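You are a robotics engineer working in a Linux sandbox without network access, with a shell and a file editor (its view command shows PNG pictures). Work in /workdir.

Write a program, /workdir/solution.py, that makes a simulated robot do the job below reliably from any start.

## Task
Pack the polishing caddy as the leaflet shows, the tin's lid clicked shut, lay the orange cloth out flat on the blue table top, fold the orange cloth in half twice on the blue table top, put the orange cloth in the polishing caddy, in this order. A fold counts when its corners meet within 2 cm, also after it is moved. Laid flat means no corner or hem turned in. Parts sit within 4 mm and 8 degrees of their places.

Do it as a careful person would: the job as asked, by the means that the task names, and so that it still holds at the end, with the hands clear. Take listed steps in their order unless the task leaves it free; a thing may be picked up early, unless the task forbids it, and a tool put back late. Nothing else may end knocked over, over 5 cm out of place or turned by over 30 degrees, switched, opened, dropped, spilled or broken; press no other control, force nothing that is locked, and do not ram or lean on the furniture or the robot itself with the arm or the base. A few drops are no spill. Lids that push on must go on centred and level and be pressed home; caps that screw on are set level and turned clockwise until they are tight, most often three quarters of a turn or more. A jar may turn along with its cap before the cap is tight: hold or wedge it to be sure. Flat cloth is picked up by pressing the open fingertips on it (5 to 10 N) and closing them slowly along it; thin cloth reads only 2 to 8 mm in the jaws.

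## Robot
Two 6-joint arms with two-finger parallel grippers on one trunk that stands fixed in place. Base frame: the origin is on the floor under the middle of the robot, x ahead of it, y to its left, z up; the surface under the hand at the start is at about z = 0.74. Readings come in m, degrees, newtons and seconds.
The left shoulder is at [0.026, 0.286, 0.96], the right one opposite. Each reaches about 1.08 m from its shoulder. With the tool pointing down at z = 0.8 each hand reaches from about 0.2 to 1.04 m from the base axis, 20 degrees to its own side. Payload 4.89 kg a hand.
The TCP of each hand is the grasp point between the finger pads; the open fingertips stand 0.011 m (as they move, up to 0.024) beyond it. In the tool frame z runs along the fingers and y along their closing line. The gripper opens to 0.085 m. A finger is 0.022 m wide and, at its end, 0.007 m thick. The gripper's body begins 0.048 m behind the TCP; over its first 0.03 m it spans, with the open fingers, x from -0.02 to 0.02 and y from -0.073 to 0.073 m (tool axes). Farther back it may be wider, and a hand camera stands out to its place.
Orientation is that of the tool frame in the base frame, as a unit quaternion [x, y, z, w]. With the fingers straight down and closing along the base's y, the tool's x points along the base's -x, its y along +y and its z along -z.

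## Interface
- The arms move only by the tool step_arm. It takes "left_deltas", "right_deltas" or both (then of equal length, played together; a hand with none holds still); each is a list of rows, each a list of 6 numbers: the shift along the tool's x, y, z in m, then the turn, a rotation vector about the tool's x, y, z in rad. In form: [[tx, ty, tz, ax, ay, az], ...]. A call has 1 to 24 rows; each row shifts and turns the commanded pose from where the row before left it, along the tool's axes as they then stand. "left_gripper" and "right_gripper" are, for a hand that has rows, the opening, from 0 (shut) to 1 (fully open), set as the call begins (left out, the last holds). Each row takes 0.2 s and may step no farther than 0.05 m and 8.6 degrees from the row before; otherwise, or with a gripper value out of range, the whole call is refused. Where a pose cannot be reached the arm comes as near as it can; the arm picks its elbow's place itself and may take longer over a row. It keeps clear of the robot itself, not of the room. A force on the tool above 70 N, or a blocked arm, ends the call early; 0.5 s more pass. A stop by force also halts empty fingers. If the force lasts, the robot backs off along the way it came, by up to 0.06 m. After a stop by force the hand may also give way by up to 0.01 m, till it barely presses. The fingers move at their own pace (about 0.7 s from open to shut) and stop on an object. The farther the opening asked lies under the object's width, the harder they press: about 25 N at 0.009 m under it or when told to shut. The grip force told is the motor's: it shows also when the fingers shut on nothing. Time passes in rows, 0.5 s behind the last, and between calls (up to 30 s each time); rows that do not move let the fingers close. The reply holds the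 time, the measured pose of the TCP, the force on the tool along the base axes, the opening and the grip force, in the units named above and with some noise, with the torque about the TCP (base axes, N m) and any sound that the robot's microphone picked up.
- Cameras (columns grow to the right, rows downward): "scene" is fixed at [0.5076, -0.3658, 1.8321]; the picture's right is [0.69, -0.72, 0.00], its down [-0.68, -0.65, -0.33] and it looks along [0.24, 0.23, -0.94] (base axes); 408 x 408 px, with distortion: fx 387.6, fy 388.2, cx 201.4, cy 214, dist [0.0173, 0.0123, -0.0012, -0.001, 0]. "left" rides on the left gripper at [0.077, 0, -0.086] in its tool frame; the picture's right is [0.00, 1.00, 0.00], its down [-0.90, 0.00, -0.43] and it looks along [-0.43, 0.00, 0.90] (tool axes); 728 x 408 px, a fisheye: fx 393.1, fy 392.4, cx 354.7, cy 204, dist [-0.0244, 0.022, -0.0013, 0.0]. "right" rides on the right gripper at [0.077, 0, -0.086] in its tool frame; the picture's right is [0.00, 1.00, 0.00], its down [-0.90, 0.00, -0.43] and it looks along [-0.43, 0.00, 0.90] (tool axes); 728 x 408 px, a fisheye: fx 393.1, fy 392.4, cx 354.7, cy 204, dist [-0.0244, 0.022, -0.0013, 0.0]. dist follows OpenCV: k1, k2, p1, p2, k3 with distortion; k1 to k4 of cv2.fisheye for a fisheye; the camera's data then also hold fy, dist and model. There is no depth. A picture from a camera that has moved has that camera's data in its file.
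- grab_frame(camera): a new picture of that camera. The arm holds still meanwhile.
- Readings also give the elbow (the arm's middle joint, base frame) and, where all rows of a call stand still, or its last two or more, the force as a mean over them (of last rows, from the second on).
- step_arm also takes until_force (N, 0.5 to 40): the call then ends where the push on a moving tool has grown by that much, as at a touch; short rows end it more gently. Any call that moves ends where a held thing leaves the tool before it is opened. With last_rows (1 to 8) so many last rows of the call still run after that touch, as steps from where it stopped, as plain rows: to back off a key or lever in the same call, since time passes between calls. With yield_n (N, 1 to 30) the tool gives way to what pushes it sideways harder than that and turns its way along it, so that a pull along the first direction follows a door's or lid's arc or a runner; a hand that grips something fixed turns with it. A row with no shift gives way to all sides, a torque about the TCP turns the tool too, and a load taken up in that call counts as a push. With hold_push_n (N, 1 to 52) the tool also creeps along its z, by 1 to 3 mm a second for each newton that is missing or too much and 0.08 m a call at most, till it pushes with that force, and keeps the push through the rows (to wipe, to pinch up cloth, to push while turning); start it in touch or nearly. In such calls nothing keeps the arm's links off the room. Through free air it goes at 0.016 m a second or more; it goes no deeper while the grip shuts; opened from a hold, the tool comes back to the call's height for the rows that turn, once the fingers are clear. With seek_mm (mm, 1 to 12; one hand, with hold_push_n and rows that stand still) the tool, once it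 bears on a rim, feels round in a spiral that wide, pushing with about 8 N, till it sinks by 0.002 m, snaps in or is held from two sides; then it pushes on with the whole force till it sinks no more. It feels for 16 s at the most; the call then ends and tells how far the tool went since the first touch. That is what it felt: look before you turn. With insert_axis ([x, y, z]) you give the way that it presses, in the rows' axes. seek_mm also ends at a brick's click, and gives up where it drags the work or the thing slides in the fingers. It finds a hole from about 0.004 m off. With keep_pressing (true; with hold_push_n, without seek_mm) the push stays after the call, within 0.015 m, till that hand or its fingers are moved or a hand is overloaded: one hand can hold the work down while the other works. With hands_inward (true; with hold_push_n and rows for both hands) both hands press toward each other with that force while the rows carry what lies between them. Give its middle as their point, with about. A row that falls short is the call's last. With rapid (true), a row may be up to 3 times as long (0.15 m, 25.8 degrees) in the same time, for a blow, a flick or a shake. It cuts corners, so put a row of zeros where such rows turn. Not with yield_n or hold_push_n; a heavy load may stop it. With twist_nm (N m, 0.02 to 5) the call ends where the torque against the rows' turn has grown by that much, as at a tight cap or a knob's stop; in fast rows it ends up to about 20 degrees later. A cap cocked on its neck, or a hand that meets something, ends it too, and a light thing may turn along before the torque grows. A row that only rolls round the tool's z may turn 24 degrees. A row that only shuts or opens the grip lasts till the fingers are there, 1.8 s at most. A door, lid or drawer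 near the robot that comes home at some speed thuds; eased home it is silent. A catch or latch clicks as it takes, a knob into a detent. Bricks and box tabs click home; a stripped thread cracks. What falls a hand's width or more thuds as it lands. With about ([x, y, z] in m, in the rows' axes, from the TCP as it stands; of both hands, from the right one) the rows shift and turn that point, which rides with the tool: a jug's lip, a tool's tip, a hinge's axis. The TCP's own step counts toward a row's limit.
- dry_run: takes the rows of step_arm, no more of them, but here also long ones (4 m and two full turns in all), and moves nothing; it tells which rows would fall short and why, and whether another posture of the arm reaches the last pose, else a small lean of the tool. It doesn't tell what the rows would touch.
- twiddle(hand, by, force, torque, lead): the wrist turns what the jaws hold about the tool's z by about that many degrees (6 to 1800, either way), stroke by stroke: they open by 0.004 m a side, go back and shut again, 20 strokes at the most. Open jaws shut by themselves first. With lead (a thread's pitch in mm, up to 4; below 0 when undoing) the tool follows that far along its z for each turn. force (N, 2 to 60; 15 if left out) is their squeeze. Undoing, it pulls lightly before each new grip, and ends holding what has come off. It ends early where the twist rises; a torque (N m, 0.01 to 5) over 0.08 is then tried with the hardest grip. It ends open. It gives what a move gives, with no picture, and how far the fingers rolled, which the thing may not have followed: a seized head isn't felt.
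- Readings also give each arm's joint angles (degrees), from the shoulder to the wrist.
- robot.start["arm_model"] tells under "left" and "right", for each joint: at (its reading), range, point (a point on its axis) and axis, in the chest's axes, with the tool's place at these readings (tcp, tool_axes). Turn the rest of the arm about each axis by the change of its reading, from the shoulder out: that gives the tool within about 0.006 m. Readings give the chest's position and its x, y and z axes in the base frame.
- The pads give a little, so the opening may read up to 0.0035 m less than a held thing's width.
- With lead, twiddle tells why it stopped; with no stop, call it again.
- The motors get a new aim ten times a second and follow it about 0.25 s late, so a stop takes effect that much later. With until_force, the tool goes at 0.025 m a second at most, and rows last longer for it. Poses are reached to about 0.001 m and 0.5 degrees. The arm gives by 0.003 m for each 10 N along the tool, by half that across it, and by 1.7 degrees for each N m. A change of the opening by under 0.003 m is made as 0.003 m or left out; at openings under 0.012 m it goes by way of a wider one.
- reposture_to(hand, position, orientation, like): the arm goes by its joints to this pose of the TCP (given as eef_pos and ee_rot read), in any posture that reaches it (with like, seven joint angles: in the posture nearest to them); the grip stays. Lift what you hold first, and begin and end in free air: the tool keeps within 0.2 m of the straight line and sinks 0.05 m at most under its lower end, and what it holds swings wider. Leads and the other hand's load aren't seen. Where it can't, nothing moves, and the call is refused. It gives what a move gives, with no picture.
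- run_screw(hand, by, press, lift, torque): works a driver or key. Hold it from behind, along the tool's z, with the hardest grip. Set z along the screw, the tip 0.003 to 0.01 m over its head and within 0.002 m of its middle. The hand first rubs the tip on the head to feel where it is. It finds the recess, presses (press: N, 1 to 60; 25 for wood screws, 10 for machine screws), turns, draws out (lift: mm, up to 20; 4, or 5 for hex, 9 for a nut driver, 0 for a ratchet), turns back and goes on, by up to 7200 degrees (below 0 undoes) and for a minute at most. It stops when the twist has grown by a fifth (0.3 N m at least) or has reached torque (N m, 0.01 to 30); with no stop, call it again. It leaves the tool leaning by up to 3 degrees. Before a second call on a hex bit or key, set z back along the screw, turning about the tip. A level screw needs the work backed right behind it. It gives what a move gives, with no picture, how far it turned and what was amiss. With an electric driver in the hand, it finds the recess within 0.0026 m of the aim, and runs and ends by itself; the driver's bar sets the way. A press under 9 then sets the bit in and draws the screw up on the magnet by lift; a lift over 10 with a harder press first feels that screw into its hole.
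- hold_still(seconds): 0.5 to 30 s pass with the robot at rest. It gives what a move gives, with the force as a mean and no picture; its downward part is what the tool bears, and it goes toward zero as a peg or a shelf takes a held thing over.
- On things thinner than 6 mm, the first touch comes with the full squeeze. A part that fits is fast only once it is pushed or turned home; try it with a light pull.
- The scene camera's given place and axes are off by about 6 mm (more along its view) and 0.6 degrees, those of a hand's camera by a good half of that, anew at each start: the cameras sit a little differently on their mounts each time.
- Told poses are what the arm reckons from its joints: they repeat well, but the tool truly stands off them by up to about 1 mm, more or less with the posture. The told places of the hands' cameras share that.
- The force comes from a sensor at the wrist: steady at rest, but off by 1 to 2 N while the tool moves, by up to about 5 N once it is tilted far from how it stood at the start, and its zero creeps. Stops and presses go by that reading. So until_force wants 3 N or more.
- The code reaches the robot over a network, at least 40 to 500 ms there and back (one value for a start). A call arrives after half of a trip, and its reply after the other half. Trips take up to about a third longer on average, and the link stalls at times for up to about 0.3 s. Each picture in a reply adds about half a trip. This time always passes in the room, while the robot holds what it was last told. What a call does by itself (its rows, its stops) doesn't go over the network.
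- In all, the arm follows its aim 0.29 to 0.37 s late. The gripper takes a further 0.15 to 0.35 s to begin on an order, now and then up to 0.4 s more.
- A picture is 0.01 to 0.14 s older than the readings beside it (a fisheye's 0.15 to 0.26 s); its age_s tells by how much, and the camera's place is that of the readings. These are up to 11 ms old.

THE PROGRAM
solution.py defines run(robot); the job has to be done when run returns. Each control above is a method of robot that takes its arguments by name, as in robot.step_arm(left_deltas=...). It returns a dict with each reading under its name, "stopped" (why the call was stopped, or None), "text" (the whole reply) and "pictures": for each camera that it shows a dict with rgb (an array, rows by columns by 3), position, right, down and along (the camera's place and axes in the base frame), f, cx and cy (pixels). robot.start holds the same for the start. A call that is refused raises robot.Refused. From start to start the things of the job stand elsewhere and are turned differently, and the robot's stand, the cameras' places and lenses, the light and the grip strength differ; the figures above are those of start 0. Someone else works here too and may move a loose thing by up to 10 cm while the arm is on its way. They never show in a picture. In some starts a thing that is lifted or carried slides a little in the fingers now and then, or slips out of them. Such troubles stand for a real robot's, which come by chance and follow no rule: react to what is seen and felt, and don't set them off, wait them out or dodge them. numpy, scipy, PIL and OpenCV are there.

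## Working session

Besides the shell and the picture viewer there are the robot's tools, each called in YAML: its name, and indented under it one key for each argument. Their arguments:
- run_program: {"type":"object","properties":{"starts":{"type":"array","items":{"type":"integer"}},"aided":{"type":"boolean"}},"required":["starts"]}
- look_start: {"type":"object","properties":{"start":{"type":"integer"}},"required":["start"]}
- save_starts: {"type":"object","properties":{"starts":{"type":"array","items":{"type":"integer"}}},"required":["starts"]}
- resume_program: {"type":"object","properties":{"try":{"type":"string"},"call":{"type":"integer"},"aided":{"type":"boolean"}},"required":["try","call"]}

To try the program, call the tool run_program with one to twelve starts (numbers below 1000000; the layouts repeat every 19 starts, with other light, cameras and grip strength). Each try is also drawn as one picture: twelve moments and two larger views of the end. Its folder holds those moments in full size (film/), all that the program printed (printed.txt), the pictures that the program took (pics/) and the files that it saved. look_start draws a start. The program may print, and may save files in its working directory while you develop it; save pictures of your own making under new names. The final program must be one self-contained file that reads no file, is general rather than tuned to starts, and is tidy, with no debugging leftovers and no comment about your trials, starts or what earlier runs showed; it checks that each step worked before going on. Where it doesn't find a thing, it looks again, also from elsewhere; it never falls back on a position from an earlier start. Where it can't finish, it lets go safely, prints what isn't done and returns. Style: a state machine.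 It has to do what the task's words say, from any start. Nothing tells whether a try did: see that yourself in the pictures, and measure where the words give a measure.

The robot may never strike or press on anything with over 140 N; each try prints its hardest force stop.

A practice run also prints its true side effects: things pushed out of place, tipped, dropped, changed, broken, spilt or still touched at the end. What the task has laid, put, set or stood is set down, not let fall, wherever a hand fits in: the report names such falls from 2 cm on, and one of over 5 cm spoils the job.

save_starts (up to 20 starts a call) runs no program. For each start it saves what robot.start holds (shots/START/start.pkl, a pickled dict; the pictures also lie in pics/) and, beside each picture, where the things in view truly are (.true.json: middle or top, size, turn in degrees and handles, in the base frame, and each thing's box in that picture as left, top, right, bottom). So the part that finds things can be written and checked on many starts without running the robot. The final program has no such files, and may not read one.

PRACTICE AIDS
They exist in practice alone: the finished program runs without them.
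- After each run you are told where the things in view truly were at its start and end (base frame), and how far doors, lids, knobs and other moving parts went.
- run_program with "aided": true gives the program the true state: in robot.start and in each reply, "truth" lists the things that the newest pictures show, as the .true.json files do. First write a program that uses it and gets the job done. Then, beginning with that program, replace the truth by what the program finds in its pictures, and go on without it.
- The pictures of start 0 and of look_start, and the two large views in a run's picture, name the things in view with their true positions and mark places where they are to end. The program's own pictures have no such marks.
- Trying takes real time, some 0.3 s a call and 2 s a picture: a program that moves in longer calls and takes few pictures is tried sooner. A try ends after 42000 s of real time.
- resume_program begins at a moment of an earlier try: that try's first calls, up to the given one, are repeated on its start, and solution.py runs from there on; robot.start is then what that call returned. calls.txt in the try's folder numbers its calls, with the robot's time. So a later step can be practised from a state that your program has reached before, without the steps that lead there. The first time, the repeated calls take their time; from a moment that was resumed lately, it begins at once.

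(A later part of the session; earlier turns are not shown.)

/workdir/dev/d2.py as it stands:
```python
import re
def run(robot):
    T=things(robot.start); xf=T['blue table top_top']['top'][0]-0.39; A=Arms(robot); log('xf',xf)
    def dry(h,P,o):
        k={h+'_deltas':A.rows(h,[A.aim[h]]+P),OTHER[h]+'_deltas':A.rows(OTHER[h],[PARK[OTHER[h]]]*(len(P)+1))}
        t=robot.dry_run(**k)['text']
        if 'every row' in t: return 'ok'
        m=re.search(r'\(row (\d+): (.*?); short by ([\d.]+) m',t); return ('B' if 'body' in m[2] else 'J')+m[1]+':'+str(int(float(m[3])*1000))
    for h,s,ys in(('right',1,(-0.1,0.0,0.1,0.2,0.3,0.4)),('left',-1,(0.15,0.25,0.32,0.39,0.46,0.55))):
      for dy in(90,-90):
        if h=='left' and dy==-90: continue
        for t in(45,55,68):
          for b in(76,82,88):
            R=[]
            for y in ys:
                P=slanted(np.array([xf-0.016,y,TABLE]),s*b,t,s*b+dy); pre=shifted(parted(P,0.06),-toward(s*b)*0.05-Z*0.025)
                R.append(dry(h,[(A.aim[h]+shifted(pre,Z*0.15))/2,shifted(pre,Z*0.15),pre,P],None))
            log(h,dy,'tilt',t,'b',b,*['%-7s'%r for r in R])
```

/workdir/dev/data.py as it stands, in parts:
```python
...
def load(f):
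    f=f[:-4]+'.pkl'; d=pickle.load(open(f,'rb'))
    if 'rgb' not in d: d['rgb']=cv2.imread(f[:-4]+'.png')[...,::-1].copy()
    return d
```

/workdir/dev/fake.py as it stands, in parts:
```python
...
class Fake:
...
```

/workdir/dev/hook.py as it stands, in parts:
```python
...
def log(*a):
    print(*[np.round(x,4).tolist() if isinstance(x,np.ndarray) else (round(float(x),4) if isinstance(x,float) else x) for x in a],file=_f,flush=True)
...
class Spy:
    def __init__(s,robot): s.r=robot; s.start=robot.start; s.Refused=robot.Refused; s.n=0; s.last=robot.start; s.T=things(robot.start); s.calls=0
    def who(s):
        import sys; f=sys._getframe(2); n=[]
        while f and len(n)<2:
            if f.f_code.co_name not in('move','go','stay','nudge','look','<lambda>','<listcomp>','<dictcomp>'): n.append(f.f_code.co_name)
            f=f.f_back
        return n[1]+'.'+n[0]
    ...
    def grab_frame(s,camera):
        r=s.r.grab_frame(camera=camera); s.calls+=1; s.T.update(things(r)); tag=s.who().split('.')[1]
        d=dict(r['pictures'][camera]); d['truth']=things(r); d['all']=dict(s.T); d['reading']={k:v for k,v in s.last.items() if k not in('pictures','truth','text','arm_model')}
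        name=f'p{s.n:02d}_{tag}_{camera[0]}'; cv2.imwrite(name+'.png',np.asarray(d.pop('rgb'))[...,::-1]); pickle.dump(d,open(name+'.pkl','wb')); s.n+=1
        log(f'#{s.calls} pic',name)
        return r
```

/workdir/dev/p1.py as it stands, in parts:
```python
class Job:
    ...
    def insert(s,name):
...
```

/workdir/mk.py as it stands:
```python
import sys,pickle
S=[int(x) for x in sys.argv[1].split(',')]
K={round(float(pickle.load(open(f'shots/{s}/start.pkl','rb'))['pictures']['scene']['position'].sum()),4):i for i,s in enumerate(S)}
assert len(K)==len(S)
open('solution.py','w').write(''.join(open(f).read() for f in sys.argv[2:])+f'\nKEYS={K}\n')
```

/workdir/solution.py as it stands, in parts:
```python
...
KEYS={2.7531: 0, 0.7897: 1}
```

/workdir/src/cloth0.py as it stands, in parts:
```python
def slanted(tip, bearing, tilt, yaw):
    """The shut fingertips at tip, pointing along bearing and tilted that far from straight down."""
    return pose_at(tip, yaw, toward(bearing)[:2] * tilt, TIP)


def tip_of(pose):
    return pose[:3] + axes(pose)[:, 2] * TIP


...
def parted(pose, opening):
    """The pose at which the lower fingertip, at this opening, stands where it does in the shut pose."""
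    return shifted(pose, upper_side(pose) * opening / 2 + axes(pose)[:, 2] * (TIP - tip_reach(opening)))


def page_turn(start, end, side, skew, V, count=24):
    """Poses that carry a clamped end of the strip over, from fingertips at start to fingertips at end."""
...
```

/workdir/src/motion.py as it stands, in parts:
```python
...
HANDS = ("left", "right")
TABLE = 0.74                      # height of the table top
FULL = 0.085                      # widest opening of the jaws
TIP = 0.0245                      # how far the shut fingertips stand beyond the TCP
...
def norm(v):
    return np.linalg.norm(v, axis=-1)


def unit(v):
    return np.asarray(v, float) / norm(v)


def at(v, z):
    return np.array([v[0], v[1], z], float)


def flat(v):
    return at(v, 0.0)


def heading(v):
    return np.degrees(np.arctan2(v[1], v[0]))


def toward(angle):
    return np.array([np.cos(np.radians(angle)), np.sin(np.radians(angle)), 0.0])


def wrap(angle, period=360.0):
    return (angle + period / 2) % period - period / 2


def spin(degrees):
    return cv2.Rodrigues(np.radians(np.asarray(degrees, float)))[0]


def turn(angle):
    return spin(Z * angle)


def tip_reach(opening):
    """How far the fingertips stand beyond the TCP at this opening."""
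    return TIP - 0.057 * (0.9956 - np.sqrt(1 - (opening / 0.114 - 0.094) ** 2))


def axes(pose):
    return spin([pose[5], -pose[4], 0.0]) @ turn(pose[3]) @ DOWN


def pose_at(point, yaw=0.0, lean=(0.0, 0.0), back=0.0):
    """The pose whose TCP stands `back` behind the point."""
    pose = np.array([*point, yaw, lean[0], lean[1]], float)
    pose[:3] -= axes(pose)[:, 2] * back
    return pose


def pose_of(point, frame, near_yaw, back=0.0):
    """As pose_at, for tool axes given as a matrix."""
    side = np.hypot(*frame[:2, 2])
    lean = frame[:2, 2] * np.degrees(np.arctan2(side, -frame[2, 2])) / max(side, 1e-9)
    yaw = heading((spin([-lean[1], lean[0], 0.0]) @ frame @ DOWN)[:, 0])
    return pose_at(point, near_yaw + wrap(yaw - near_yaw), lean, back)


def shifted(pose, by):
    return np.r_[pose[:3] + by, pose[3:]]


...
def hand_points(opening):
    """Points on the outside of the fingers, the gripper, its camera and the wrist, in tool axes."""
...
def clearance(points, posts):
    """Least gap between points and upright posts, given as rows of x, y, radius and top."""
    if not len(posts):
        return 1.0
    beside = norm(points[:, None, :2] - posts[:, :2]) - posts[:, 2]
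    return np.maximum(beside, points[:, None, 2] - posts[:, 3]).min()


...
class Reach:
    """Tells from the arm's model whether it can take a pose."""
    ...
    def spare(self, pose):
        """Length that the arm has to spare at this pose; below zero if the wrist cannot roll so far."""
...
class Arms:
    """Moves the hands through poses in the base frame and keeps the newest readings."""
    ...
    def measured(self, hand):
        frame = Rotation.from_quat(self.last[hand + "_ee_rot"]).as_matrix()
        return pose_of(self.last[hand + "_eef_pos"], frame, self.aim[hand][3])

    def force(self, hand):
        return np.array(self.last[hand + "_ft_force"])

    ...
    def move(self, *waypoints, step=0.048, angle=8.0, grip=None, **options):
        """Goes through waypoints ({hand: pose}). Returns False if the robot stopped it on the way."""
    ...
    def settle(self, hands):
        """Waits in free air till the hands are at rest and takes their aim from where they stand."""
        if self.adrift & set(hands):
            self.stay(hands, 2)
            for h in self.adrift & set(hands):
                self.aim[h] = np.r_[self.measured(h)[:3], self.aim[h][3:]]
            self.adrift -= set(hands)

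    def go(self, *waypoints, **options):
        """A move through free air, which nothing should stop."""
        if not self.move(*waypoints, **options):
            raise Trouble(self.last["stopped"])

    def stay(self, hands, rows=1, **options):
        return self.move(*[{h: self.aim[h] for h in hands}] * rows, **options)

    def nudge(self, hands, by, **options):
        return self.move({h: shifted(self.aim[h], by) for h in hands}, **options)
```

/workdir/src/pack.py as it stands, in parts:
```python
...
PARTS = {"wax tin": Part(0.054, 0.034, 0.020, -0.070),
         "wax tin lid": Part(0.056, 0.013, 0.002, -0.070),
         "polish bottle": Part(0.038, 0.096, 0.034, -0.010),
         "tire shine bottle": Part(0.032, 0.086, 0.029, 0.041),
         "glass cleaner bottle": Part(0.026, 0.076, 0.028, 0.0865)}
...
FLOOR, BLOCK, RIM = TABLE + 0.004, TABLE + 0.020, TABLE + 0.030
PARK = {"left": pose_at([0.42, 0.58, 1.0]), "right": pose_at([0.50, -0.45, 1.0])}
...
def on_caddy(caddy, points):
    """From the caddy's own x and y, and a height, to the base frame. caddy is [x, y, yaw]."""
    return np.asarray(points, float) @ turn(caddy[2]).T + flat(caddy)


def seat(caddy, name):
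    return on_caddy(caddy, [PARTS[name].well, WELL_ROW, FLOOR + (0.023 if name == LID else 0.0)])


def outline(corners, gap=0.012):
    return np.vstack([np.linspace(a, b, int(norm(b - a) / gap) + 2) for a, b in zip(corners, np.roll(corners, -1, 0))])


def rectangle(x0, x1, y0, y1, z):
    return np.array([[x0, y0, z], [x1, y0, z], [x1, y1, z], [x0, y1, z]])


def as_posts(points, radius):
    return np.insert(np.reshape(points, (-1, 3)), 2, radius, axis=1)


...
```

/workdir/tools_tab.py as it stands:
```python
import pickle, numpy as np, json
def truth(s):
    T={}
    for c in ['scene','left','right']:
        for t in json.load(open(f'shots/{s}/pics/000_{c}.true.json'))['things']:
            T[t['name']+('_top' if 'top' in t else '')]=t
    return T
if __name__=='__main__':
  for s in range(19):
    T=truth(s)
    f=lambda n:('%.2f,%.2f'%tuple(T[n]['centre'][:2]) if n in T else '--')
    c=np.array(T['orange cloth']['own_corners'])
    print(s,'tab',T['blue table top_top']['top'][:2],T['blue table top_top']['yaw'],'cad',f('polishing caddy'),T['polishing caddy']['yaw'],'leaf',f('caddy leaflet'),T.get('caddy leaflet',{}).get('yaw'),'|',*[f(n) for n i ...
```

View /workdir/tmp/m.png

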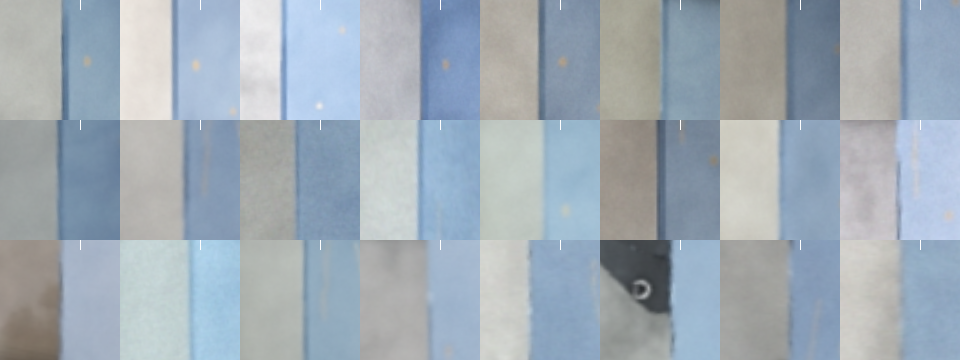

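```bash
cd /workdir
cat > dev/e12.py <<'E'

SIDE = 0.316
class Job:
    def __init__(s,robot,V):
        s.robot=robot; s.arms=Arms(robot); s.V=V; s.edge=robot.T['blue table top_top']['top'][0]-0.40
        s.lane=0.26-0.5*(s.edge-0.31)
    def cl(s,tag,cam=None):
        if cam: s.robot.tag=tag; s.robot.grab_frame(camera=cam)
        c=s.robot.T['orange cloth']; C=np.array(c['own_corners'])
        log(tag,'own',c['own_corners'],'open',c['lies_open'],'top',c['top_z'],'out',[p[:2] for p in c['corners']],'gap',int(1000*max(norm(a-b) for a in C for b in C)))
        return C,np.array(c['corners'])
    def clear(s):
        A=s.arms; P=sorted([np.array(s.robot.T[n]['centre']) for n in PARTS if n in s.robot.T],key=lambda p:-p[1]); W=[]; lim=s.lane+0.40
        for p in P:
            if p[0]>s.edge+0.50 or p[1]>lim: continue
            a=pose_at(at(p-Y*0.05,TABLE+0.006),90,back=TIP); b=shifted(a,Y*(lim+0.02-p[1])); b[0]=min(b[0],0.85)
            W+=[shifted(a,Z*0.11),a,b,shifted(b,Z*0.11)]
        for i in range(0,len(W),4): A.move(*[{'left':w} for w in W[i:i+4]],grip=0.018)
        A.move({'left':pose_at([s.edge+0.2,s.lane-0.1,1.02]),'right':pose_at([s.edge+0.15,-0.25,1.0])},grip=FULL)
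    def pinch(s,sites,opening,force,roll=0.0):
        """sites: hand -> (middle, closing direction, yaw)"""
        A=s.arms; hands=list(sites)
        P={h:pose_at(at(p,TABLE+0.001),near+wrap(heading(n)-90-near,180),n[:2]*roll,tip_reach(opening)) for h,(p,n,near) in sites.items()}
        A.go(*[{h:shifted(p,Z*dz) for h,p in P.items()} for dz in(0.07,0.02,0.004)],grip=opening)
        A.stay(hands,4,hold_push_n=force)
        A.nudge(hands,Z*(TIP-tip_reach(opening))/2,grip=0); A.stay(hands,2)
        held={h:(at(tip_of(A.measured(h)),TABLE+0.002),P[h][3]) for h in hands}
        A.nudge(hands,Z*0.03,step=0.015); A.settle(hands)
        middle=np.mean([p for p,_ in held.values()],0)
        return middle,lambda c,angle=0,lean=(0,0):{h:pose_at(c+turn(angle)@flat(p-middle),yaw+angle,lean,TIP) for h,(p,yaw) in held.items()}
    def release(s,back,away):
        A=s.arms; line={h:axes(A.aim[h])[:,1]*np.sign(axes(A.aim[h])[:,1]@back) for h in HANDS}
        A.go(*[{h:shifted(A.aim[h],line[h]*0.015*min(1,k/3)) for h in HANDS} for k in range(1,6)],grip=0.03)
        A.go({h:shifted(A.aim[h],-back*away+Z*0.02) for h in HANDS},{h:shifted(A.aim[h],-back*(away+0.01)+Z*0.08) for h in HANDS},step=0.015)
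    def spread(s):
        A=s.arms; C,O=s.cl('heap','left'); a,d=C[0],C[3]; u=unit(flat(d-a)); v=unit(flat(C[1]-a))
        mid,hold=s.pinch({'right':(a+u*0.015+v*0.012,v,0),'left':(d-u*0.015+v*0.012,v,0)},0.04,6,0.6)
        angle=90-heading(u); L=0.276; xe=s.edge+0.035+0.032; y0=s.lane-0.02
        hang=np.array([xe+L+0.03,y0,TABLE+L+0.03]); c1=at(mid+v*0.07,TABLE+0.27)
        A.go(hold(c1),*[hold(c1+(hang-c1)*t,angle*t,(28*t,0)) for t in np.linspace(0,1,13)[1:]],step=0.03)
        A.go(*[hold(np.array([xe+0.03*h/L+h*h/L,y0,TABLE+0.008+h]),angle,(28,0)) for h in np.linspace(L,0,18)],step=0.035)
        s.release(X,0.03)
        A.go({'left':pose_at([s.edge+0.17,y0+0.03,1.10],0,(-5,0)),'right':pose_at([s.edge+0.12,y0-0.30,1.0],60)},grip=FULL)
        s.cl('flat','right')
        return s.cl('flat','left')
    def fold1(s,C):
        A=s.arms; V=s.V; e=unit(flat(C[2]+C[3]-C[0]-C[1])); n=np.cross(e,Z); w=0.05
        mid,hold=s.pinch({'right':((C[0]+C[1])/2+e*0.015+n*V['dr'],n,90),'left':((C[2]+C[3])/2-e*0.015+n*V['dl'],n,90)},w,8)
        L=0.156-w/2; A.go(hold(mid+Z*(L+0.04)),step=0.025); s.cl('up1')
        end=np.array([s.edge+0.03+0.16,s.lane+L+0.008,TABLE]); a=-heading(e); drag=0.04; h0=0.012
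        A.go(hold(end-Y*(L+drag+0.02)+Z*(L+0.035),a,(0,-10)),step=0.025); A.stay(HANDS,2)
        A.go(hold(end-Y*(L+drag)+Z*(L+0.004),a,(0,-10)),*[hold(end-Y*(drag*(h/L)**3+h*h/L)+Z*(h0+h*(1-h0/L)),a,(0,-(V['lay']+(10-V['lay'])*h/L))) for h in np.linspace(L,0,14)[1:]],step=0.025)
        s.release(-Y,0.01)
        A.go({'right':pose_at([s.edge+0.03,s.lane-0.10,0.90],100,(0,10)),'left':pose_at([s.edge+0.2,s.lane+0.16,0.95],45)},grip=FULL)
        A.go({'right':pose_at([s.edge+0.03,s.lane-0.16,0.88],130,(0,45)),'left':pose_at([s.edge+0.19,s.lane+0.10,1.0],70)})
        return s.cl('fold1','left')
    def press(s,pose,opening,force):
        A=s.arms; A.go(*[{'left':shifted(pose,Z*dz)} for dz in(0.06,0.02,0.012)],grip=opening); A.stay(['left'],2)
        zero=A.force('left')[2]
        A.move({'left':shifted(pose,-Z*0.004)},until_force=3,step=0.004)
        A.stay(['left'],2,hold_push_n=max(1,force+zero))
        return max(1,force+zero)
    def pull(s,O):
        A=s.arms; V=s.V; N,F=ends(O); e=unit(flat(F.sum(0)-N.sum(0))); a=-heading(e); p=N.mean(0)+e*0.07
        push=s.press(pose_at(at(p,TABLE+0.003),-a,back=tip_reach(FULL)),FULL,V['f1'])
        goal=shifted(A.aim['left'],X*(s.edge-V['over']+0.07-p[0])); goal[3]+=a
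        A.go({'left':goal},{'left':goal},step=0.012,hold_push_n=push); A.nudge(['left'],Z*0.06,step=0.02)
        A.go({'left':pose_at([s.edge+0.15,s.lane+0.10,1.0],70)}); A.settle(['left'])
        C,O2=s.cl('slid','left'); N2,F2=ends(O2)
        return F2-(F-N)@turn(heading(F2.sum(0)-N2.sum(0))+a).T,F2
    def clamp(s,poses,opening,drop):
        A=s.arms; hands=list(poses); ahead={h:unit(flat(axes(p)[:,2])) for h,p in poses.items()}
        low={h:shifted(parted(p,opening),-Z*drop) for h,p in poses.items()}
        A.go({h:shifted(low[h],-ahead[h]*0.05+Z*0.12) for h in hands},{h:shifted(low[h],-ahead[h]*0.045) for h in hands},grip=opening)
        s.cl('pre','right')
        A.go(low,step=0.012)
        A.go({h:parted(p,opening) for h,p in poses.items()},step=0.008); s.cl('raised','right')
        for w in(0.042,0.026,0.013,0.0):
            A.go({h:parted(p,max(w,0.003)) for h,p in poses.items()},grip=w)
        A.stay(hands,2)
    def fold2(s,N,F):
        A=s.arms; V=s.V; e=unit(flat(F.sum(0)-N.sum(0))); n=np.cross(Z,e); skew=heading(e); paths={}
        for k,(h,side) in enumerate((('right',1),('left',-1))):
            depth=V['depth']*np.sin(np.radians(V['tilt0']))
            start=np.array([s.edge-0.0175,N[k][1]+side*depth,TABLE-0.003]); off=start-N[k]
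            end=at(F[k]-e*(off@e-V['ex'])+n*(off@n+V['ey']*(k==0)),TABLE+V['zend']); log('hem',h,off)
            paths[h]=page_turn(start,end,side,skew*0,V)
        s.clamp({h:p[0] for h,p in paths.items()},0.058,0.022); s.cl('shut2','right')
        A.go(*[{h:paths[h][i] for h in HANDS} for i in range(1,25)],angle=8.5); s.cl('over2','right')
        A.go(*[{h:shifted(parted(paths[h][-1],0.018),0) for h in HANDS}]*2,grip=0.018); s.cl('open2')
        out={h:-unit(flat(axes(A.aim[h])[:,2])) for h in HANDS}
        A.go({h:shifted(A.aim[h],out[h]*(V['depth']+0.02)) for h in HANDS},step=0.012); s.cl('out2')
        A.go({h:shifted(A.aim[h],out[h]*0.02+Z*0.09) for h in HANDS})
        c=F.mean(0)-e*0.08
        A.go({'left':pose_at(at(c+Y*0.1,0.93),120,(0,-20)),'right':pose_at([s.edge+0.2,s.lane-0.12,0.86],0,(0,55))},{'left':pose_at(at(c+[0.02,-0.02,0],0.95),45),'right':pose_at([s.edge+0.1,s.lane-0.14,0.86],0,(0,55))},grip=FULL)
        return s.cl('fold2','left')
    def swing(s,C,O):
        A=s.arms; V=s.V; k=flat(C.mean(0)); c=flat(O.mean(0)); out=unit(k-c); w0=heading(out); angle=wrap(V['omega']-w0)
        rho=V['rho']; opening=V['two']; p=k-out*(rho+opening/2); pivot=k-out*0.15; yaw=w0+90
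        push=s.press(pose_at(at(p,TABLE+0.005),yaw,back=tip_reach(opening)),opening,V['f2']); P=A.aim['left']; s.cl('pressed')
        k1=pivot+turn(angle)@(k-pivot); by=X*(s.edge-V['over3']-k1[0])
        W=[np.r_[at(pivot+turn(angle*t)@(p-pivot)+by*t**3,P[2]),yaw+angle*t,0,0] for t in np.linspace(0,1,V['rows']+1)[1:]]
        A.go(*[{'left':w} for w in W],{'left':W[-1]},angle=8.5,hold_push_n=push); A.nudge(['left'],Z*0.06,step=0.02)
        A.go({'left':pose_at([s.edge+0.07,k1[1]+0.06,0.97],-20)},grip=FULL); A.settle(['left'])
        return s.cl('twisted','left')
    def carry(s,C,O):
        A=s.arms; V=s.V; k=C.mean(0); c=O.mean(0); d=unit(flat(c-k)); b=84; hang=15; tilt=V['tilt3']; h0=0.022
        A.go({'left':PARK['left']})
        p=np.array([s.edge-0.0175,k[1]+V['depth3'],TABLE-0.003]); P=slanted(p,b,tilt,b-90)
        s.clamp({'right':P},0.062,0.024); s.cl('shut3','right')
        k=at(k,TABLE); L=float((k+d*0.222-p)@d); ax=np.cross(Z,d); c=k+d*0.111
        def hold(q,a,bend,t): return {'right':pose_of(q,turn(a)@spin(ax*bend)@axes(slanted(p,b,t,b-90)),a,TIP)}
        A.go(*[hold(p+d*L*0.7*t*t+Z*(L+0.06)*t,0,hang*t,tilt+(55-tilt)*t) for t in np.linspace(0,1,10)[1:]]); s.cl('up3')
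        s.robot.grab_frame(camera='scene'); K=s.robot.T['polishing caddy']; caddy=np.array([*K['centre'][:2],K['yaw']]); tc=on_caddy(caddy,[0,-0.034,FLOOR])
        posts=[[*seat(caddy,n)[:2],q.width/2,FLOOR+q.height] for n,q in PARTS.items()]; Lf=s.robot.T.get('caddy leaflet')
        if Lf: posts=np.vstack([posts]+[as_posts(outline(rectangle(-.21,.21,-dd,dd,z),0.03)@turn(Lf['yaw']).T+flat(Lf['centre']),0.01) for dd,z in((.09,.80),(.06,.89),(.03,1.0))])
        posts=np.array(posts); best=None; drag=0.015
        for j in range(4):
            a=wrap(caddy[2]+45+90*j-heading(d)); m=turn(a)@d; end=tc-turn(a)@flat(c-p)
            W=[hold(end+m*(L+drag)+Z*(L+0.13),a,hang,55)]+[hold(end+m*(drag*(h/L)**3+h*h/L)+Z*(h0+h*(1-h0/L)),a,hang*h/L,V['tilt4']+(55-V['tilt4'])*h/L) for h in np.linspace(L,0,16)]
            sp=min(A.reach['right'].spare(w['right']) for w in W); gap=min(clearance(hand_points(0.02)@axes(w['right']).T+w['right'][:3],posts) for w in W)
            cost=abs(a+45)+1000*(sp<0.015)+500*(gap<0.02); log('option',a,sp,gap)
            if best is None or cost<best[0]: best=(cost,a,W)
        _,a,W=best; top=at(tip_of(A.aim['right']),TABLE+L+0.13); q1=tip_of(W[0]['right'])
        A.go(*[hold(top+(q1-top)*t,a*t,hang,55) for t in np.linspace(0,1,6)])
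        A.go({'right':shifted(W[1]['right'],Z*0.03)}); A.stay(['right'],2); s.cl('hang3')
        A.go(*W[1:],step=0.025); s.cl('over3')
        A.go(*[{'right':parted(A.aim['right'],0.022)}]*2,grip=0.022); s.cl('open3'); u=unit(flat(axes(A.aim['right'])[:,2]))
        A.go({'right':shifted(A.aim['right'],-u*0.03+Z*0.012)},step=0.01); A.nudge(['right'],-u*0.01+Z*0.08,step=0.02)
        A.go({'right':pose_at(at(tc,0.97)-toward(a*0.5)*0.02,a*0.5)},grip=FULL)
        C,O=s.cl('end','right'); log('tray',[np.round(turn(-caddy[2])@(o-tc),3).tolist() for o in O])
def ends(O):
    O=O[np.argsort(O[:,0])]*[1,1,0]; return O[:2][np.argsort(O[:2,1])],O[2:][np.argsort(O[2:,1])]
def variant(k):
    return dict(dr=(-0.005,-0.005,-0.002)[k%3],dl=(-0.005,-0.001,0.002,-0.001)[k%4],lay=(30,45)[k//6],f1=4,over=(0.024,0.028)[k%2],bearing=84,tilt0=(55,68)[k//2%2],tilt1=57,H=(0.10,0.07)[k//3%2],depth=0.022,ex=-0.003,ey=0.003,zend=0.016,
        omega=(-160,-175,-145)[k%3],rho=0.052,two=(0.0,FULL)[k//2%2],f2=(3,5)[k%2],rows=(18,23)[k//6],over3=0.032,tilt3=(55,66)[k//3%2],depth3=0.014,tilt4=40)
def run(robot):
    spy=Spy(robot); k=KEYS.get(round(float(robot.start['pictures']['scene']['position'].sum()),4),0); V=variant(k); log(k,V)
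    try:
        J=Job(spy,V); J.clear(); C,O=J.spread()
        if norm(C[1]-C[2])<0.27 or norm(C[0]-C[2])<0.39: return
        C,O=J.fold1(C); C,O=J.fold2(*J.pull(O))
        if max(norm(a-c) for a in C for c in C)>0.08: return
        J.carry(*J.swing(C,O))
    except Exception: log(traceback.format_exc()[-900:])
E
python3 - <<'E'
s=open('dev/hook.py').read()
s=s.replace("tag=s.who().split('.')[1]","tag=s.tag or s.who().split('.')[1]; s.tag=None").replace("s.calls=0","s.calls=0; s.tag=None")
s=s.replace("('move','go','stay','nudge','look',","('move','go','stay','nudge','settle','look',")
open('dev/hook.py','w').write(s)
E
cat dev/fake.py tmp/t.py
```

```text
"""Kinematic stand-in for catching plain Python errors before a real try."""
import sys,pickle,json,os,numpy as np
from scipy.spatial.transform import Rotation as R
sys.path.insert(0,'/workdir')
from tools_tab import truth
class Fake:
    class Refused(Exception): pass
    def __init__(s,n):
        os.chdir('/workdir'); s.start=pickle.load(open(f'shots/{n}/start.pkl','rb')); s.T=list(truth(n).values()); s.start['truth']=s.T; os.chdir('/workdir/tmp')
        s.st=dict(s.start); s.t=0
    def step_arm(s,**k):
        s.st=dict(s.st); n=0
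        for h in('left','right'):
            if h+'_deltas' not in k: continue
            p=np.array(s.st[h+'_eef_pos']); Q=R.from_quat(s.st[h+'_ee_rot']); rows=k[h+'_deltas']; n=len(rows); assert 1<=n<=24
            for r in rows:
                assert np.linalg.norm(r[:3])<=0.05 and np.degrees(np.linalg.norm(r[3:]))<=8.6,r
                p=p+Q.apply(r[:3]); Q=Q*R.from_rotvec(r[3:])
            s.st[h+'_eef_pos']=p.round(4); s.st[h+'_ee_rot']=Q.as_quat()
        s.t+=n*0.2+0.8; s.st['clock']=round(s.t,1); s.st['stopped']=None; s.st['text']=''
        return s.st
    def grab_frame(s,camera): return {'pictures':s.start['pictures'],'truth':s.T,'text':'','stopped':None}
    def hold_still(s,seconds): return s.st
import sys; sys.path.insert(0,'/workdir/dev')
from fake import *
np.set_printoptions(suppress=True)
def setup(n):
    f=Fake(n); g={}; exec(open('/workdir/solution.py').read(),g)
    b=g['Arms'](f); RR={h:g['Reach'](f.start,h) for h in('left','right')}; op=b.path
    def path(w,*a,op=op):
        P=op(w,*a)
        for h,ps in P.items():
            v=np.array([RR[h].spare(p) for p in ps]); i=v[:,0].argmin()
            if v[i,0]<0.012 or abs(v[:,1]).max()>165: print('  tight',h,sys._getframe(2).f_code.co_name,sys._getframe(2).f_lineno,ps[i].round(2),v[i,0].round(3),abs(v[:,1]).max().round())
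        return P
    b.path=path
    return f,g,b
for mode in (0,1,5):
    f,g,b=setup(16); T=g['things'](f.start); V=g['VAR'][mode]
    g['lay_flat'](b,T,0.51,0)
    C=np.array([[0.516,-0.157,0.741],[0.824,-0.158,0.744],[0.822,0.159,0.741],[0.517,0.156,0.741]])[[3,0,1,2]]
    g['fold1'](b,C,0.51,0.02)
    O=np.array([[0.51,0.08,0.74],[0.82,0.08,0.74],[0.82,0.235,0.74],[0.51,0.235,0.74]])
    b.cl=lambda *a:(O[[0,0,1,1]]-[.082,0,0],O-[.082,0,0])
    g['fold2'](b,O[[0,0,1,1]],O,0.47,*V[0])
    O=np.array([[0.585,0.08,0.74],[0.74,0.08,0.74],[0.74,0.235,0.74],[0.585,0.235,0.74]])
    b.cl=lambda *a:(O[[0,0,0,0]]-[.159,0,0],O-[.159,0,0])
    g['carry'](b,O[[1,1,1,1]],O,0.47,*V[1]); print(f.t)
print(T['polishing caddy'],T['orange cloth'])
```

```bash
cd /workdir && cat > tmp/t3.py <<'E'
import sys; sys.path.insert(0,'/workdir/dev')
from fake import *
np.set_printoptions(suppress=True)
for i,n in enumerate(map(int,sys.argv[1].split(','))):
    f=Fake(n); g={}; exec(open('/workdir/solution.py').read(),g); op=g['Arms'].path; seen=set()
    def path(s,w,*a):
        P=op(s,w,*a); fr=sys._getframe(2)
        while fr.f_code.co_name in('go','stay','nudge','move'): fr=fr.f_back
        for h,ps in P.items():
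            v=np.array([s.reach[h].spare(p) for p in ps]); i=v.argmin(); wr=np.array([p[:3]-g['axes'](p)[:,2]*0.26 for p in ps]); j=wr[:,0].argmin()
            if v[i]<0.012: print('  tight',h,fr.f_code.co_name,fr.f_lineno,ps[i].round(2),v[i].round(3))
            if wr[j,0]<0.26 and abs(wr[j,1])<0.3: print('  trunk',h,fr.f_code.co_name,fr.f_lineno,ps[j].round(2),wr[j].round(2))
        return P
    g['Arms'].path=path; oc=g['Job'].cl
    def cl(s,tag,cam=None):
        e,l,V=s.edge,s.lane,s.V; R=lambda x0,x1,y0,y1:g['rectangle'](x0,x1,y0,y1,0.742)
        if tag=='flat': C=R(e+.035,e+.35,l-.18,l+.14); return C,C
        if tag in('fold1','slid'): x=e+.03 if tag=='fold1' else e-.025; O=R(x,x+.32,l,l+.155); return O[[0,0,1,1]],O
        if tag=='fold2': O=R(e+.14,e+.295,l,l+.155); return O[[1]*4],O
        if tag=='twisted': O=(R(0,.155,0,.155))@g['turn'](V['omega']+135).T+[e-.03,l+.08,0]; return O[[0]*4],O
        return oc(s,tag,cam)
    g['Job'].cl=cl; g['run'](f); L=open('log.txt').read().split('\n'); print(n,round(f.t),[l for l in L if l.startswith(('option','hem'))],L[-5:] if 'Error' in ''.join(L) or 'Trace' in ''.join(L) else '')
E
S=2,3,7,12,16,4,5,8,17,14,9,0; python3 mk.py $S src/motion.py dev/hook.py src/pack.py src/cloth0.py dev/e12.py && python3 tmp/t3.py $S | cut -c1-260
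```

```text
  trunk right spread 378 [ 0.37  0.1   0.77 91.16 28.    0.  ] [0.24 0.1  1.  ]
  tight left spread 378 [ 0.37  0.38  0.77 91.16 28.    0.  ] -0.024
  tight left release 370 [ 0.37  0.38  0.77 91.16 28.    0.  ] -0.02
  trunk right release 370 [ 0.37  0.1   0.77 91.16 28.    0.  ] [0.25 0.1  1.  ]
  tight left release 371 [ 0.34  0.38  0.86 91.16 28.    0.  ] -0.05
  trunk right release 371 [ 0.34  0.1   0.86 91.16 28.    0.  ] [0.22 0.1  1.09]
  tight left spread 380 [ 0.35  0.37  0.88 84.15 25.46  0.  ] -0.028
  trunk right spread 380 [ 0.35  0.09  0.87 88.76 25.85  0.  ] [0.23 0.09 1.1 ]
  tight right fold1 389 [  0.36   0.41   0.77   0.     0.   -30.  ] -0.085
  tight right release 370 [  0.36   0.41   0.78   0.     0.   -30.  ] -0.081
  tight right release 371 [  0.36   0.42   0.86   0.     0.   -30.  ] -0.103
  tight right fold1 391 [  0.35   0.4    0.86   7.14   0.   -27.14] -0.073
2 185 ['hem right [0.0075, 0.018, 0.737]', 'hem left [0.0075, -0.018, 0.737]', 'option 74.0 0.0175 0.0478', 'option 164.0 0.0529 0.0253', 'option -106.0 0.1039 -0.013', 'option -16.0 0.167 0.0269'] 
  tight left release 371 [ 0.39  0.35  0.86 90.95 28.    0.  ] 0.005
  tight right fold1 389 [  0.4    0.39   0.77   0.     0.   -30.  ] -0.078
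  tight right release 370 [  0.4    0.38   0.78   0.     0.   -30.  ] -0.075
  tight right release 371 [  0.4    0.4    0.86   0.     0.   -30.  ] -0.096
  tight right fold1 391 [  0.4    0.38   0.86   7.14   0.   -27.14] -0.067
3 187 ['hem right [0.0075, 0.018, 0.737]', 'hem left [0.0075, -0.018, 0.737]', 'option 22.0 0.0725 0.061', 'option 112.0 0.1094 0.03', 'option -158.0 0.0093 -0.012', 'option -68.0 0.1037 0.0204'] 
  tight left spread 377 [0.89 0.09 1.03 9.37 0.   0.  ] -0.026
  tight right fold1 389 [  0.56   0.31   0.77   0.     0.   -30.  ] -0.072
  tight right release 370 [  0.56   0.31   0.78   0.     0.   -30.  ] -0.069
  tight right release 371 [  0.56   0.32   0.86   0.     0.   -30.  ] -0.089
  tight right fold1 391 [  0.55   0.3    0.86   7.14   0.   -27.14] -0.062
7 173 ['hem right [0.0075, 0.0204, 0.737]', 'hem left [0.0075, -0.0204, 0.737]', 'option 103.0 -0.134 0.0829', 'option -167.0 -0.0452 0.0699', 'option -77.0 0.1574 -0.0132', 'option 13.0 -0.0757 0.032'] 
  tight right fold1 389 [  0.46   0.36   0.77   0.     0.   -30.  ] -0.073
  tight right release 370 [  0.46   0.36   0.78   0.     0.   -30.  ] -0.07
  tight right release 371 [  0.46   0.37   0.86   0.     0.   -30.  ] -0.091
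  tight right fold1 391 [  0.45   0.35   0.86   7.14   0.   -27.14] -0.062
12 177 ['hem right [0.0075, 0.0204, 0.737]', 'hem left [0.0075, -0.0204, 0.737]', 'option -51.0 0.1647 0.0798', 'option 39.0 0.0195 0.0671', 'option 129.0 0.0738 -0.013', 'option -141.0 0.0164 0.0269'] 
  tight left clear 355 [ 0.96  0.18  0.88 90.    0.    0.  ] -0.018
  tight right fold1 389 [  0.5    0.34   0.77   0.     0.   -30.  ] -0.069
  tight right release 370 [  0.5    0.33   0.78   0.     0.   -30.  ] -0.066
  tight right release 371 [  0.5    0.34   0.86   0.     0.   -30.  ] -0.086
  tight right fold1 391 [  0.5    0.32   0.86   7.14   0.   -27.14] -0.059
16 181 ['hem right [0.0075, 0.018, 0.737]', 'hem left [0.0075, -0.018, 0.737]', 'option 61.0 -0.1591 0.0802', 'option 151.0 -0.0164 0.0649', 'option -119.0 0.0902 -0.012', 'option -29.0 0.0746 0.0204'] 
  trunk right spread 378 [ 0.37  0.1   0.77 90.98 28.    0.  ] [0.24 0.1  1.  ]
  tight left spread 378 [ 0.37  0.38  0.77 90.98 28.    0.  ] -0.024
  tight left release 370 [ 0.37  0.38  0.77 90.98 28.    0.  ] -0.02
  trunk right release 370 [ 0.37  0.1   0.77 90.98 28.    0.  ] [0.25 0.1  1.  ]
  tight left release 371 [ 0.34  0.38  0.86 90.98 28.    0.  ] -0.05
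  trunk right release 371 [ 0.34  0.1   0.86 90.98 28.    0.  ] [0.22 0.1  1.09]
  tight left spread 380 [ 0.35  0.37  0.88 83.98 25.46  0.  ] -0.028
  trunk right spread 380 [ 0.35  0.09  0.87 88.59 25.85  0.  ] [0.23 0.09 1.1 ]
  tight right fold1 389 [  0.36   0.41   0.77   0.     0.   -30.  ] -0.086
  tight right release 370 [  0.36   0.41   0.78   0.     0.   -30.  ] -0.082
  tight right release 371 [  0.36   0.42   0.86   0.     0.   -30.  ] -0.103
  tight right fold1 391 [  0.35   0.4    0.86   7.14   0.   -27.14] -0.074
4 182 ['hem right [0.0075, 0.018, 0.737]', 'hem left [0.0075, -0.018, 0.737]', 'option 152.0 0.071 0.0829', 'option -118.0 0.0568 0.0699', 'option -28.0 0.1828 -0.0132', 'option 62.0 0.0343 0.032'] 
  tight left release 371 [ 0.39  0.35  0.86 91.13 28.    0.  ] 0.005
  tight right fold1 389 [  0.4    0.39   0.77   0.     0.   -45.  ] -0.146
  tight right release 370 [  0.4    0.39   0.77   0.     0.   -45.  ] -0.143
  tight right release 371 [  0.4    0.4    0.86   0.     0.   -45.  ] -0.163
  tight right fold1 391 [  0.4    0.39   0.86   6.67   0.   -41.33] -0.133
5 186 ['hem right [0.0075, 0.0204, 0.737]', 'hem left [0.0075, -0.0204, 0.737]', 'option -165.0 -0.0185 0.0253', 'option -75.0 0.0768 0.0721', 'option 15.0 0.1263 -0.013', 'option 105.0 0.1225 -0.0082'] 
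  tight left spread 377 [0.89 0.09 1.03 9.37 0.   0.  ] -0.026
  tight right fold1 389 [  0.56   0.32   0.77   0.     0.   -45.  ] -0.133
  tight right release 370 [  0.56   0.31   0.77   0.     0.   -45.  ] -0.13
  tight right release 371 [  0.56   0.33   0.86   0.     0.   -45.  ] -0.15
  tight right fold1 391 [  0.55   0.31   0.86   6.67   0.   -41.33] -0.121
8 181 ['hem right [0.0075, 0.0204, 0.737]', 'hem left [0.0075, -0.0204, 0.737]', 'option 41.0 -0.1424 0.0802', 'option 131.0 -0.0477 0.0649', 'option -139.0 0.0317 -0.012', 'option -49.0 0.1785 0.0204'] 
  tight left spread 377 [0.83 0.03 1.03 9.92 0.   0.  ] 0.005
  tight right fold1 389 [  0.45   0.36   0.77   0.     0.   -45.  ] -0.134
  tight right release 370 [  0.45   0.36   0.77   0.     0.   -45.  ] -0.131
  tight right release 371 [  0.45   0.37   0.86   0.     0.   -45.  ] -0.152
  tight right fold1 391 [  0.45   0.36   0.86   6.67   0.   -41.33] -0.122
17 190 ['hem right [0.0075, 0.018, 0.737]', 'hem left [0.0075, -0.018, 0.737]', 'option 176.0 -0.0045 0.0829', 'option -94.0 0.1574 0.0699', 'option -4.0 0.0694 -0.0132', 'option 86.0 0.0241 0.032'] 
  tight left clear 355 [ 0.93  0.1   0.88 90.    0.    0.  ] -0.016
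  tight left spread 377 [ 0.8  -0.01  1.03  4.47  0.    0.  ] 0.007
  tight right fold1 389 [  0.5    0.34   0.77   0.     0.   -45.  ] -0.134
  tight right release 370 [  0.5    0.34   0.77   0.     0.   -45.  ] -0.131
  tight right release 371 [  0.5    0.35   0.86   0.     0.   -45.  ] -0.151
  tight right fold1 391 [  0.5    0.33   0.86   6.67   0.   -41.33] -0.121
14 194 ['hem right [0.0075, 0.018, 0.737]', 'hem left [0.0075, -0.018, 0.737]', 'option 8.0 0.054 0.0798', 'option 98.0 0.0998 0.0721', 'option -172.0 -0.0008 -0.013', 'option -82.0 0.1403 0.0269'] 
  tight left release 371 [ 0.39  0.35  0.86 91.13 28.    0.  ] 0.005
  tight right fold1 389 [  0.4    0.39   0.77   0.     0.   -45.  ] -0.146
  tight right release 370 [  0.4    0.39   0.77   0.     0.   -45.  ] -0.142
  tight right release 371 [  0.4    0.4    0.86   0.     0.   -45.  ] -0.163
  tight right fold1 391 [  0.4    0.39   0.86   6.67   0.   -41.33] -0.132
9 179 ['hem right [0.0075, 0.0204, 0.737]', 'hem left [0.0075, -0.0204, 0.737]', 'option -133.0 0.0603 0.0802', 'option -43.0 0.1194 0.0649', 'option 47.0 0.034 -0.012', 'option 137.0 0.08 0.0204'] 
  tight left clear 355 [ 0.94  0.04  0.88 90.    0.    0.  ] -0.045
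  tight left spread 377 [ 0.89 -0.01  1.03  9.19  0.    0.  ] -0.064
  tight right fold1 389 [  0.55   0.32   0.77   0.     0.   -45.  ] -0.132
  tight right release 370 [  0.55   0.31   0.77   0.     0.   -45.  ] -0.129
  tight right release 371 [  0.55   0.33   0.86   0.     0.   -45.  ] -0.148
  tight right fold1 391 [  0.55   0.31   0.86   6.67   0.   -41.33] -0.12
0 187 ['hem right [0.0075, 0.0204, 0.737]', 'hem left [0.0075, -0.0204, 0.737]', 'option 83.0 -0.0672 0.0829', 'option 173.0 0.0149 0.0699', 'option -97.0 0.1438 -0.0132', 'option -7.0 -0.0031 0.032'] 
```

```bash
cd /workdir && cat > tmp/k3.py <<'E'
import sys,pickle; sys.path.insert(0,'.')
from tools_tab import *
for f in('motion','pack','cloth0'): exec(open(f'src/{f}.py').read())
omega=float(sys.argv[1]); b=84; d=toward(omega+180); k=np.zeros(3); p=np.array([0.0145,0.014,0]); L=float((d*0.222-p)@d); ax=np.cross(Z,d); c=d*0.111; h0=0.022; drag=0.015
def hold(q,a,bend,t): return pose_of(q,turn(a)@spin(ax*bend)@axes(slanted(p,b,t,b-90)),a,TIP)
for s in range(19):
    T=truth(s); st=pickle.load(open(f'shots/{s}/start.pkl','rb')); R=Reach(st,'right'); K=T['polishing caddy']; caddy=np.array([*K['centre'][:2],K['yaw']]); tc=on_caddy(caddy,[0,-0.034,FLOOR])
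    posts=np.array([[*seat(caddy,n)[:2],q.width/2,FLOOR+q.height] for n,q in PARTS.items()]); Lf=T.get('caddy leaflet')
    if Lf: posts=np.vstack([posts]+[as_posts(outline(rectangle(-.21,.21,-dd,dd,z),0.03)@turn(Lf['yaw']).T+flat(Lf['centre']),0.01) for dd,z in((.09,.80),(.06,.89),(.03,1.0))])
    out=[]
    for j in range(4):
        a=wrap(caddy[2]+45+90*j-heading(d)); m=turn(a)@d; end=tc-turn(a)@flat(c-p); o=[]
        for t0,t1,hang in((55,40,15),(35,35,15),(35,25,15),(55,40,0)):
            W=[hold(end+m*(drag*(h/L)**3+h*h/L)+Z*(h0+h*(1-h0/L)),a,hang*h/L,t1+(t0-t1)*h/L) for h in np.linspace(L,0,9)]; W=[shifted(W[0],Z*0.03)]+W
            sp=min(R.spare(w) for w in W); gap=min(clearance(hand_points(0.02)@axes(w).T+w[:3],posts) for w in W); o.append('%d/%d'%(sp*1000,gap*1000))
        out.append('j%d a%d '%(j,a)+' '.join(o))
    print(s,caddy.round(2),' | '.join(o for o in out if abs(int(o.split()[1][1:])+30)<125))
E
python3 tmp/k3.py -150
```

```text
0 [ 0.77 -0.42 73.  ] j0 a88 -66/80 -39/83 7/82 -78/79 | j2 a-92 153/-10 154/-10 154/-8 154/-10 | j3 a-2 10/33 -12/33 -12/31 55/33
1 [ 0.7  -0.38  5.  ] j0 a20 64/54 70/79 70/79 93/51 | j3 a-70 189/33 206/33 205/31 185/33
2 [ 0.62 -0.32 49.  ] j0 a64 80/62 127/83 127/82 83/55 | j2 a-116 80/-10 80/-10 80/-8 80/-10 | j3 a-26 192/33 183/33 183/31 192/33
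3 [  0.59  -0.4  -18.  ] j0 a-3 215/80 194/83 194/82 248/79 | j1 a87 142/25 140/43 137/74 142/21 | j3 a-93 103/33 126/33 157/31 98/33
4 [  0.63  -0.28 142.  ] j1 a-113 69/69 69/73 69/74 69/69 | j2 a-23 196/-10 176/-10 176/-8 196/-10 | j3 a67 61/33 104/33 104/31 67/33
5 [  0.56  -0.45 170.  ] j1 a-85 78/69 99/73 137/74 73/69 | j2 a5 212/-10 199/-10 199/-8 237/-10
6 [  0.65  -0.3  157.  ] j1 a-98 106/69 105/73 105/74 106/69 | j2 a-8 189/-10 137/-10 137/-8 243/-10 | j3 a82 59/16 116/33 116/31 54/11
7 [ 0.82 -0.27 93.  ] j2 a-72 170/-10 107/-10 107/-8 171/-10 | j3 a18 -64/33 -75/33 -75/31 -25/33
8 [ 0.8  -0.26  1.  ] j0 a16 -8/80 -20/83 -20/82 30/79 | j3 a-74 169/33 163/33 163/31 170/33
9 [   0.6    -0.45 -173.  ] j1 a-68 82/69 100/73 140/74 78/69 | j2 a22 158/-10 166/-10 166/-8 185/-10
10 [  0.77  -0.53 123.  ] j1 a-132 81/69 79/73 78/74 81/69 | j2 a-42 111/-10 45/-10 45/-8 159/-10 | j3 a48 -64/33 -15/33 -15/31 -61/33
11 [ 0.8  -0.27 99.  ] j2 a-66 180/-10 102/-10 102/-8 183/-10 | j3 a24 -67/33 -70/33 -70/31 -32/33
12 [  0.69  -0.3  -76.  ] j0 a-61 156/80 174/83 205/82 152/79 | j1 a29 97/69 102/73 102/74 126/69 | j3 a-151 -10/33 -7/33 0/31 -11/33
13 [ 0.76 -0.33 -9.  ] j0 a6 47/80 28/83 28/82 90/79 | j3 a-84 160/33 160/33 160/31 160/33
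14 [  0.64  -0.52 -17.  ] j0 a-2 134/80 130/83 130/82 169/79 | j1 a88 90/69 115/73 122/74 79/69 | j3 a-92 136/33 156/33 188/31 131/33
15 [  0.71  -0.3  -33.  ] j0 a-18 181/80 124/83 124/82 235/79 | j1 a72 36/69 91/73 91/74 34/69 | j3 a-108 98/33 97/33 96/31 98/33
16 [ 0.79 -0.35 21.  ] j0 a36 -50/80 -25/83 -25/82 -31/79 | j2 a-144 29/-10 29/-10 31/-8 29/-10 | j3 a-54 177/33 99/33 99/31 216/33
17 [  0.7   -0.49 166.  ] j1 a-89 168/69 168/73 168/74 168/69 | j2 a1 87/-10 73/-10 73/-8 127/-10 | j3 a91 26/33 52/33 99/31 14/33
18 [  0.67  -0.4  -25.  ] j0 a-10 171/80 138/83 138/82 220/79 | j1 a80 93/69 123/73 151/74 80/69 | j3 a-100 137/33 137/33 136/31 137/33
```

```bash
cd /workdir && python3 - <<'E'
s=open('tmp/k3.py').read()
s=s.replace("axes(slanted(p,b,t,b-90)),a,TIP)","axes(slanted(p,b,t,b+F)),a+b+F,TIP)").replace("for t0,t1,hang in((55,40,15),(35,35,15),(35,25,15),(55,40,0)):","for t0,t1,hang,F in((55,40,10,-90),(55,40,10,90),(40,25,10,90)):").replace("a=wrap(caddy[2]+45+90*j-heading(d));","a=wrap(caddy[2]+45+90*j-heading(d)+70)-70;").replace("[0,-0.034,FLOOR]","[0,-0.042,FLOOR]").replace("if abs(int(o.split()[1][1:])+30)<125","if 1")
open('tmp/k3.py','w').write(s)
E
python3 tmp/k3.py -150
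```

```text
0 [ 0.77 -0.42 73.  ] j0 a88 -77/85 -211/85 -214/87 | j1 a-182 -52/75 43/72 62/73 | j2 a-92 154/-9 151/-9 144/-1 | j3 a-2 18/38 -77/38 -59/39
1 [ 0.7  -0.38  5.  ] j0 a20 72/55 -127/50 -110/58 | j1 a-250 -195/-2 24/-2 91/0 | j2 a-160 -5/-9 225/-9 227/-1 | j3 a-70 189/38 107/38 97/39
2 [ 0.62 -0.32 49.  ] j0 a64 76/63 -179/63 -173/87 | j1 a-206 -138/25 107/29 156/50 | j2 a-116 82/-9 196/-9 194/-1 | j3 a-26 199/38 -12/38 3/39
3 [  0.59  -0.4  -18.  ] j0 a-3 229/85 -109/85 -86/79 | j1 a87 141/27 -218/27 -223/73 | j2 a-183 -57/-9 214/-9 189/-1 | j3 a-93 97/38 97/38 123/39
4 [  0.63  -0.28 142.  ] j0 a-203 -149/85 75/85 128/87 | j1 a-113 68/75 209/72 208/73 | j2 a-23 201/-9 10/-9 22/-1 | j3 a67 58/38 -171/38 -163/39
5 [  0.56  -0.45 170.  ] j0 a-175 -47/23 193/29 172/50 | j1 a-85 79/75 79/72 114/73 | j2 a5 226/-9 -117/-9 -96/-1 | j3 a95 136/-6 -223/-6 -229/29
6 [  0.65  -0.3  157.  ] j0 a-188 -114/14 102/29 144/49 | j1 a-98 105/75 181/72 177/73 | j2 a-8 205/-9 -37/-9 -18/-1 | j3 a82 53/10 -189/10 -186/39
7 [ 0.82 -0.27 93.  ] j0 a108 -142/85 -219/85 -224/87 | j1 a-162 -32/75 15/72 25/73 | j2 a-72 170/-9 141/-9 132/-1 | j3 a18 -58/38 -90/38 -72/39
8 [ 0.8  -0.26  1.  ] j0 a16 4/85 -94/85 -76/87 | j1 a106 -76/75 -220/72 -225/73 | j2 a-164 -34/-9 78/-9 90/-1 | j3 a-74 171/38 138/38 129/39
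9 [   0.6    -0.45 -173.  ] j0 a-158 -8/85 176/85 174/87 | j1 a-68 81/75 81/72 85/73 | j2 a22 170/-9 -138/-9 -122/-1 | j3 a-248 -195/38 132/38 173/39
10 [  0.77  -0.53 123.  ] j0 a-222 -141/85 -50/85 0/87 | j1 a-132 80/75 208/72 209/73 | j2 a-42 123/-9 19/-9 25/-1 | j3 a48 -69/38 -169/38 -162/39
11 [ 0.8  -0.27 99.  ] j0 a-246 -204/85 -135/85 -66/87 | j1 a-156 -19/75 43/72 49/73 | j2 a-66 182/-9 132/-9 122/-1 | j3 a24 -62/38 -101/38 -84/39
12 [  0.69  -0.3  -76.  ] j0 a-61 147/85 106/85 96/87 | j1 a29 114/75 -128/72 -111/73 | j2 a-241 -197/-9 67/-9 134/-1 | j3 a-151 -10/38 243/38 240/39
13 [ 0.76 -0.33 -9.  ] j0 a6 62/85 -89/85 -70/87 | j1 a96 -24/75 -216/72 -220/73 | j2 a-174 -46/-9 109/-9 126/-1 | j3 a-84 162/38 143/38 135/39
14 [  0.64  -0.52 -17.  ] j0 a-2 145/85 -121/85 -102/87 | j1 a88 87/75 -230/72 -238/73 | j2 a-182 -26/-9 238/-9 228/-1 | j3 a-92 133/38 116/38 106/39
15 [  0.71  -0.3  -33.  ] j0 a-18 203/85 -27/85 -10/87 | j1 a72 41/75 -185/72 -182/73 | j2 a-198 -121/-9 85/-9 128/-1 | j3 a-108 99/38 186/38 183/39
16 [ 0.79 -0.35 21.  ] j0 a36 -46/85 -141/85 -127/87 | j1 a-234 -177/75 -73/72 -10/73 | j2 a-144 30/-9 178/-9 167/-1 | j3 a-54 188/38 81/38 77/39
17 [  0.7   -0.49 166.  ] j0 a-179 -43/85 161/85 177/87 | j1 a-89 166/75 137/72 128/73 | j2 a1 102/-9 -98/-9 -78/-1 | j3 a91 22/38 -219/38 -224/39
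18 [  0.67  -0.4  -25.  ] j0 a-10 188/85 -80/85 -58/87 | j1 a80 91/75 -207/72 -209/73 | j2 a-190 -74/-9 177/-9 205/-1 | j3 a-100 139/38 153/38 146/39
```

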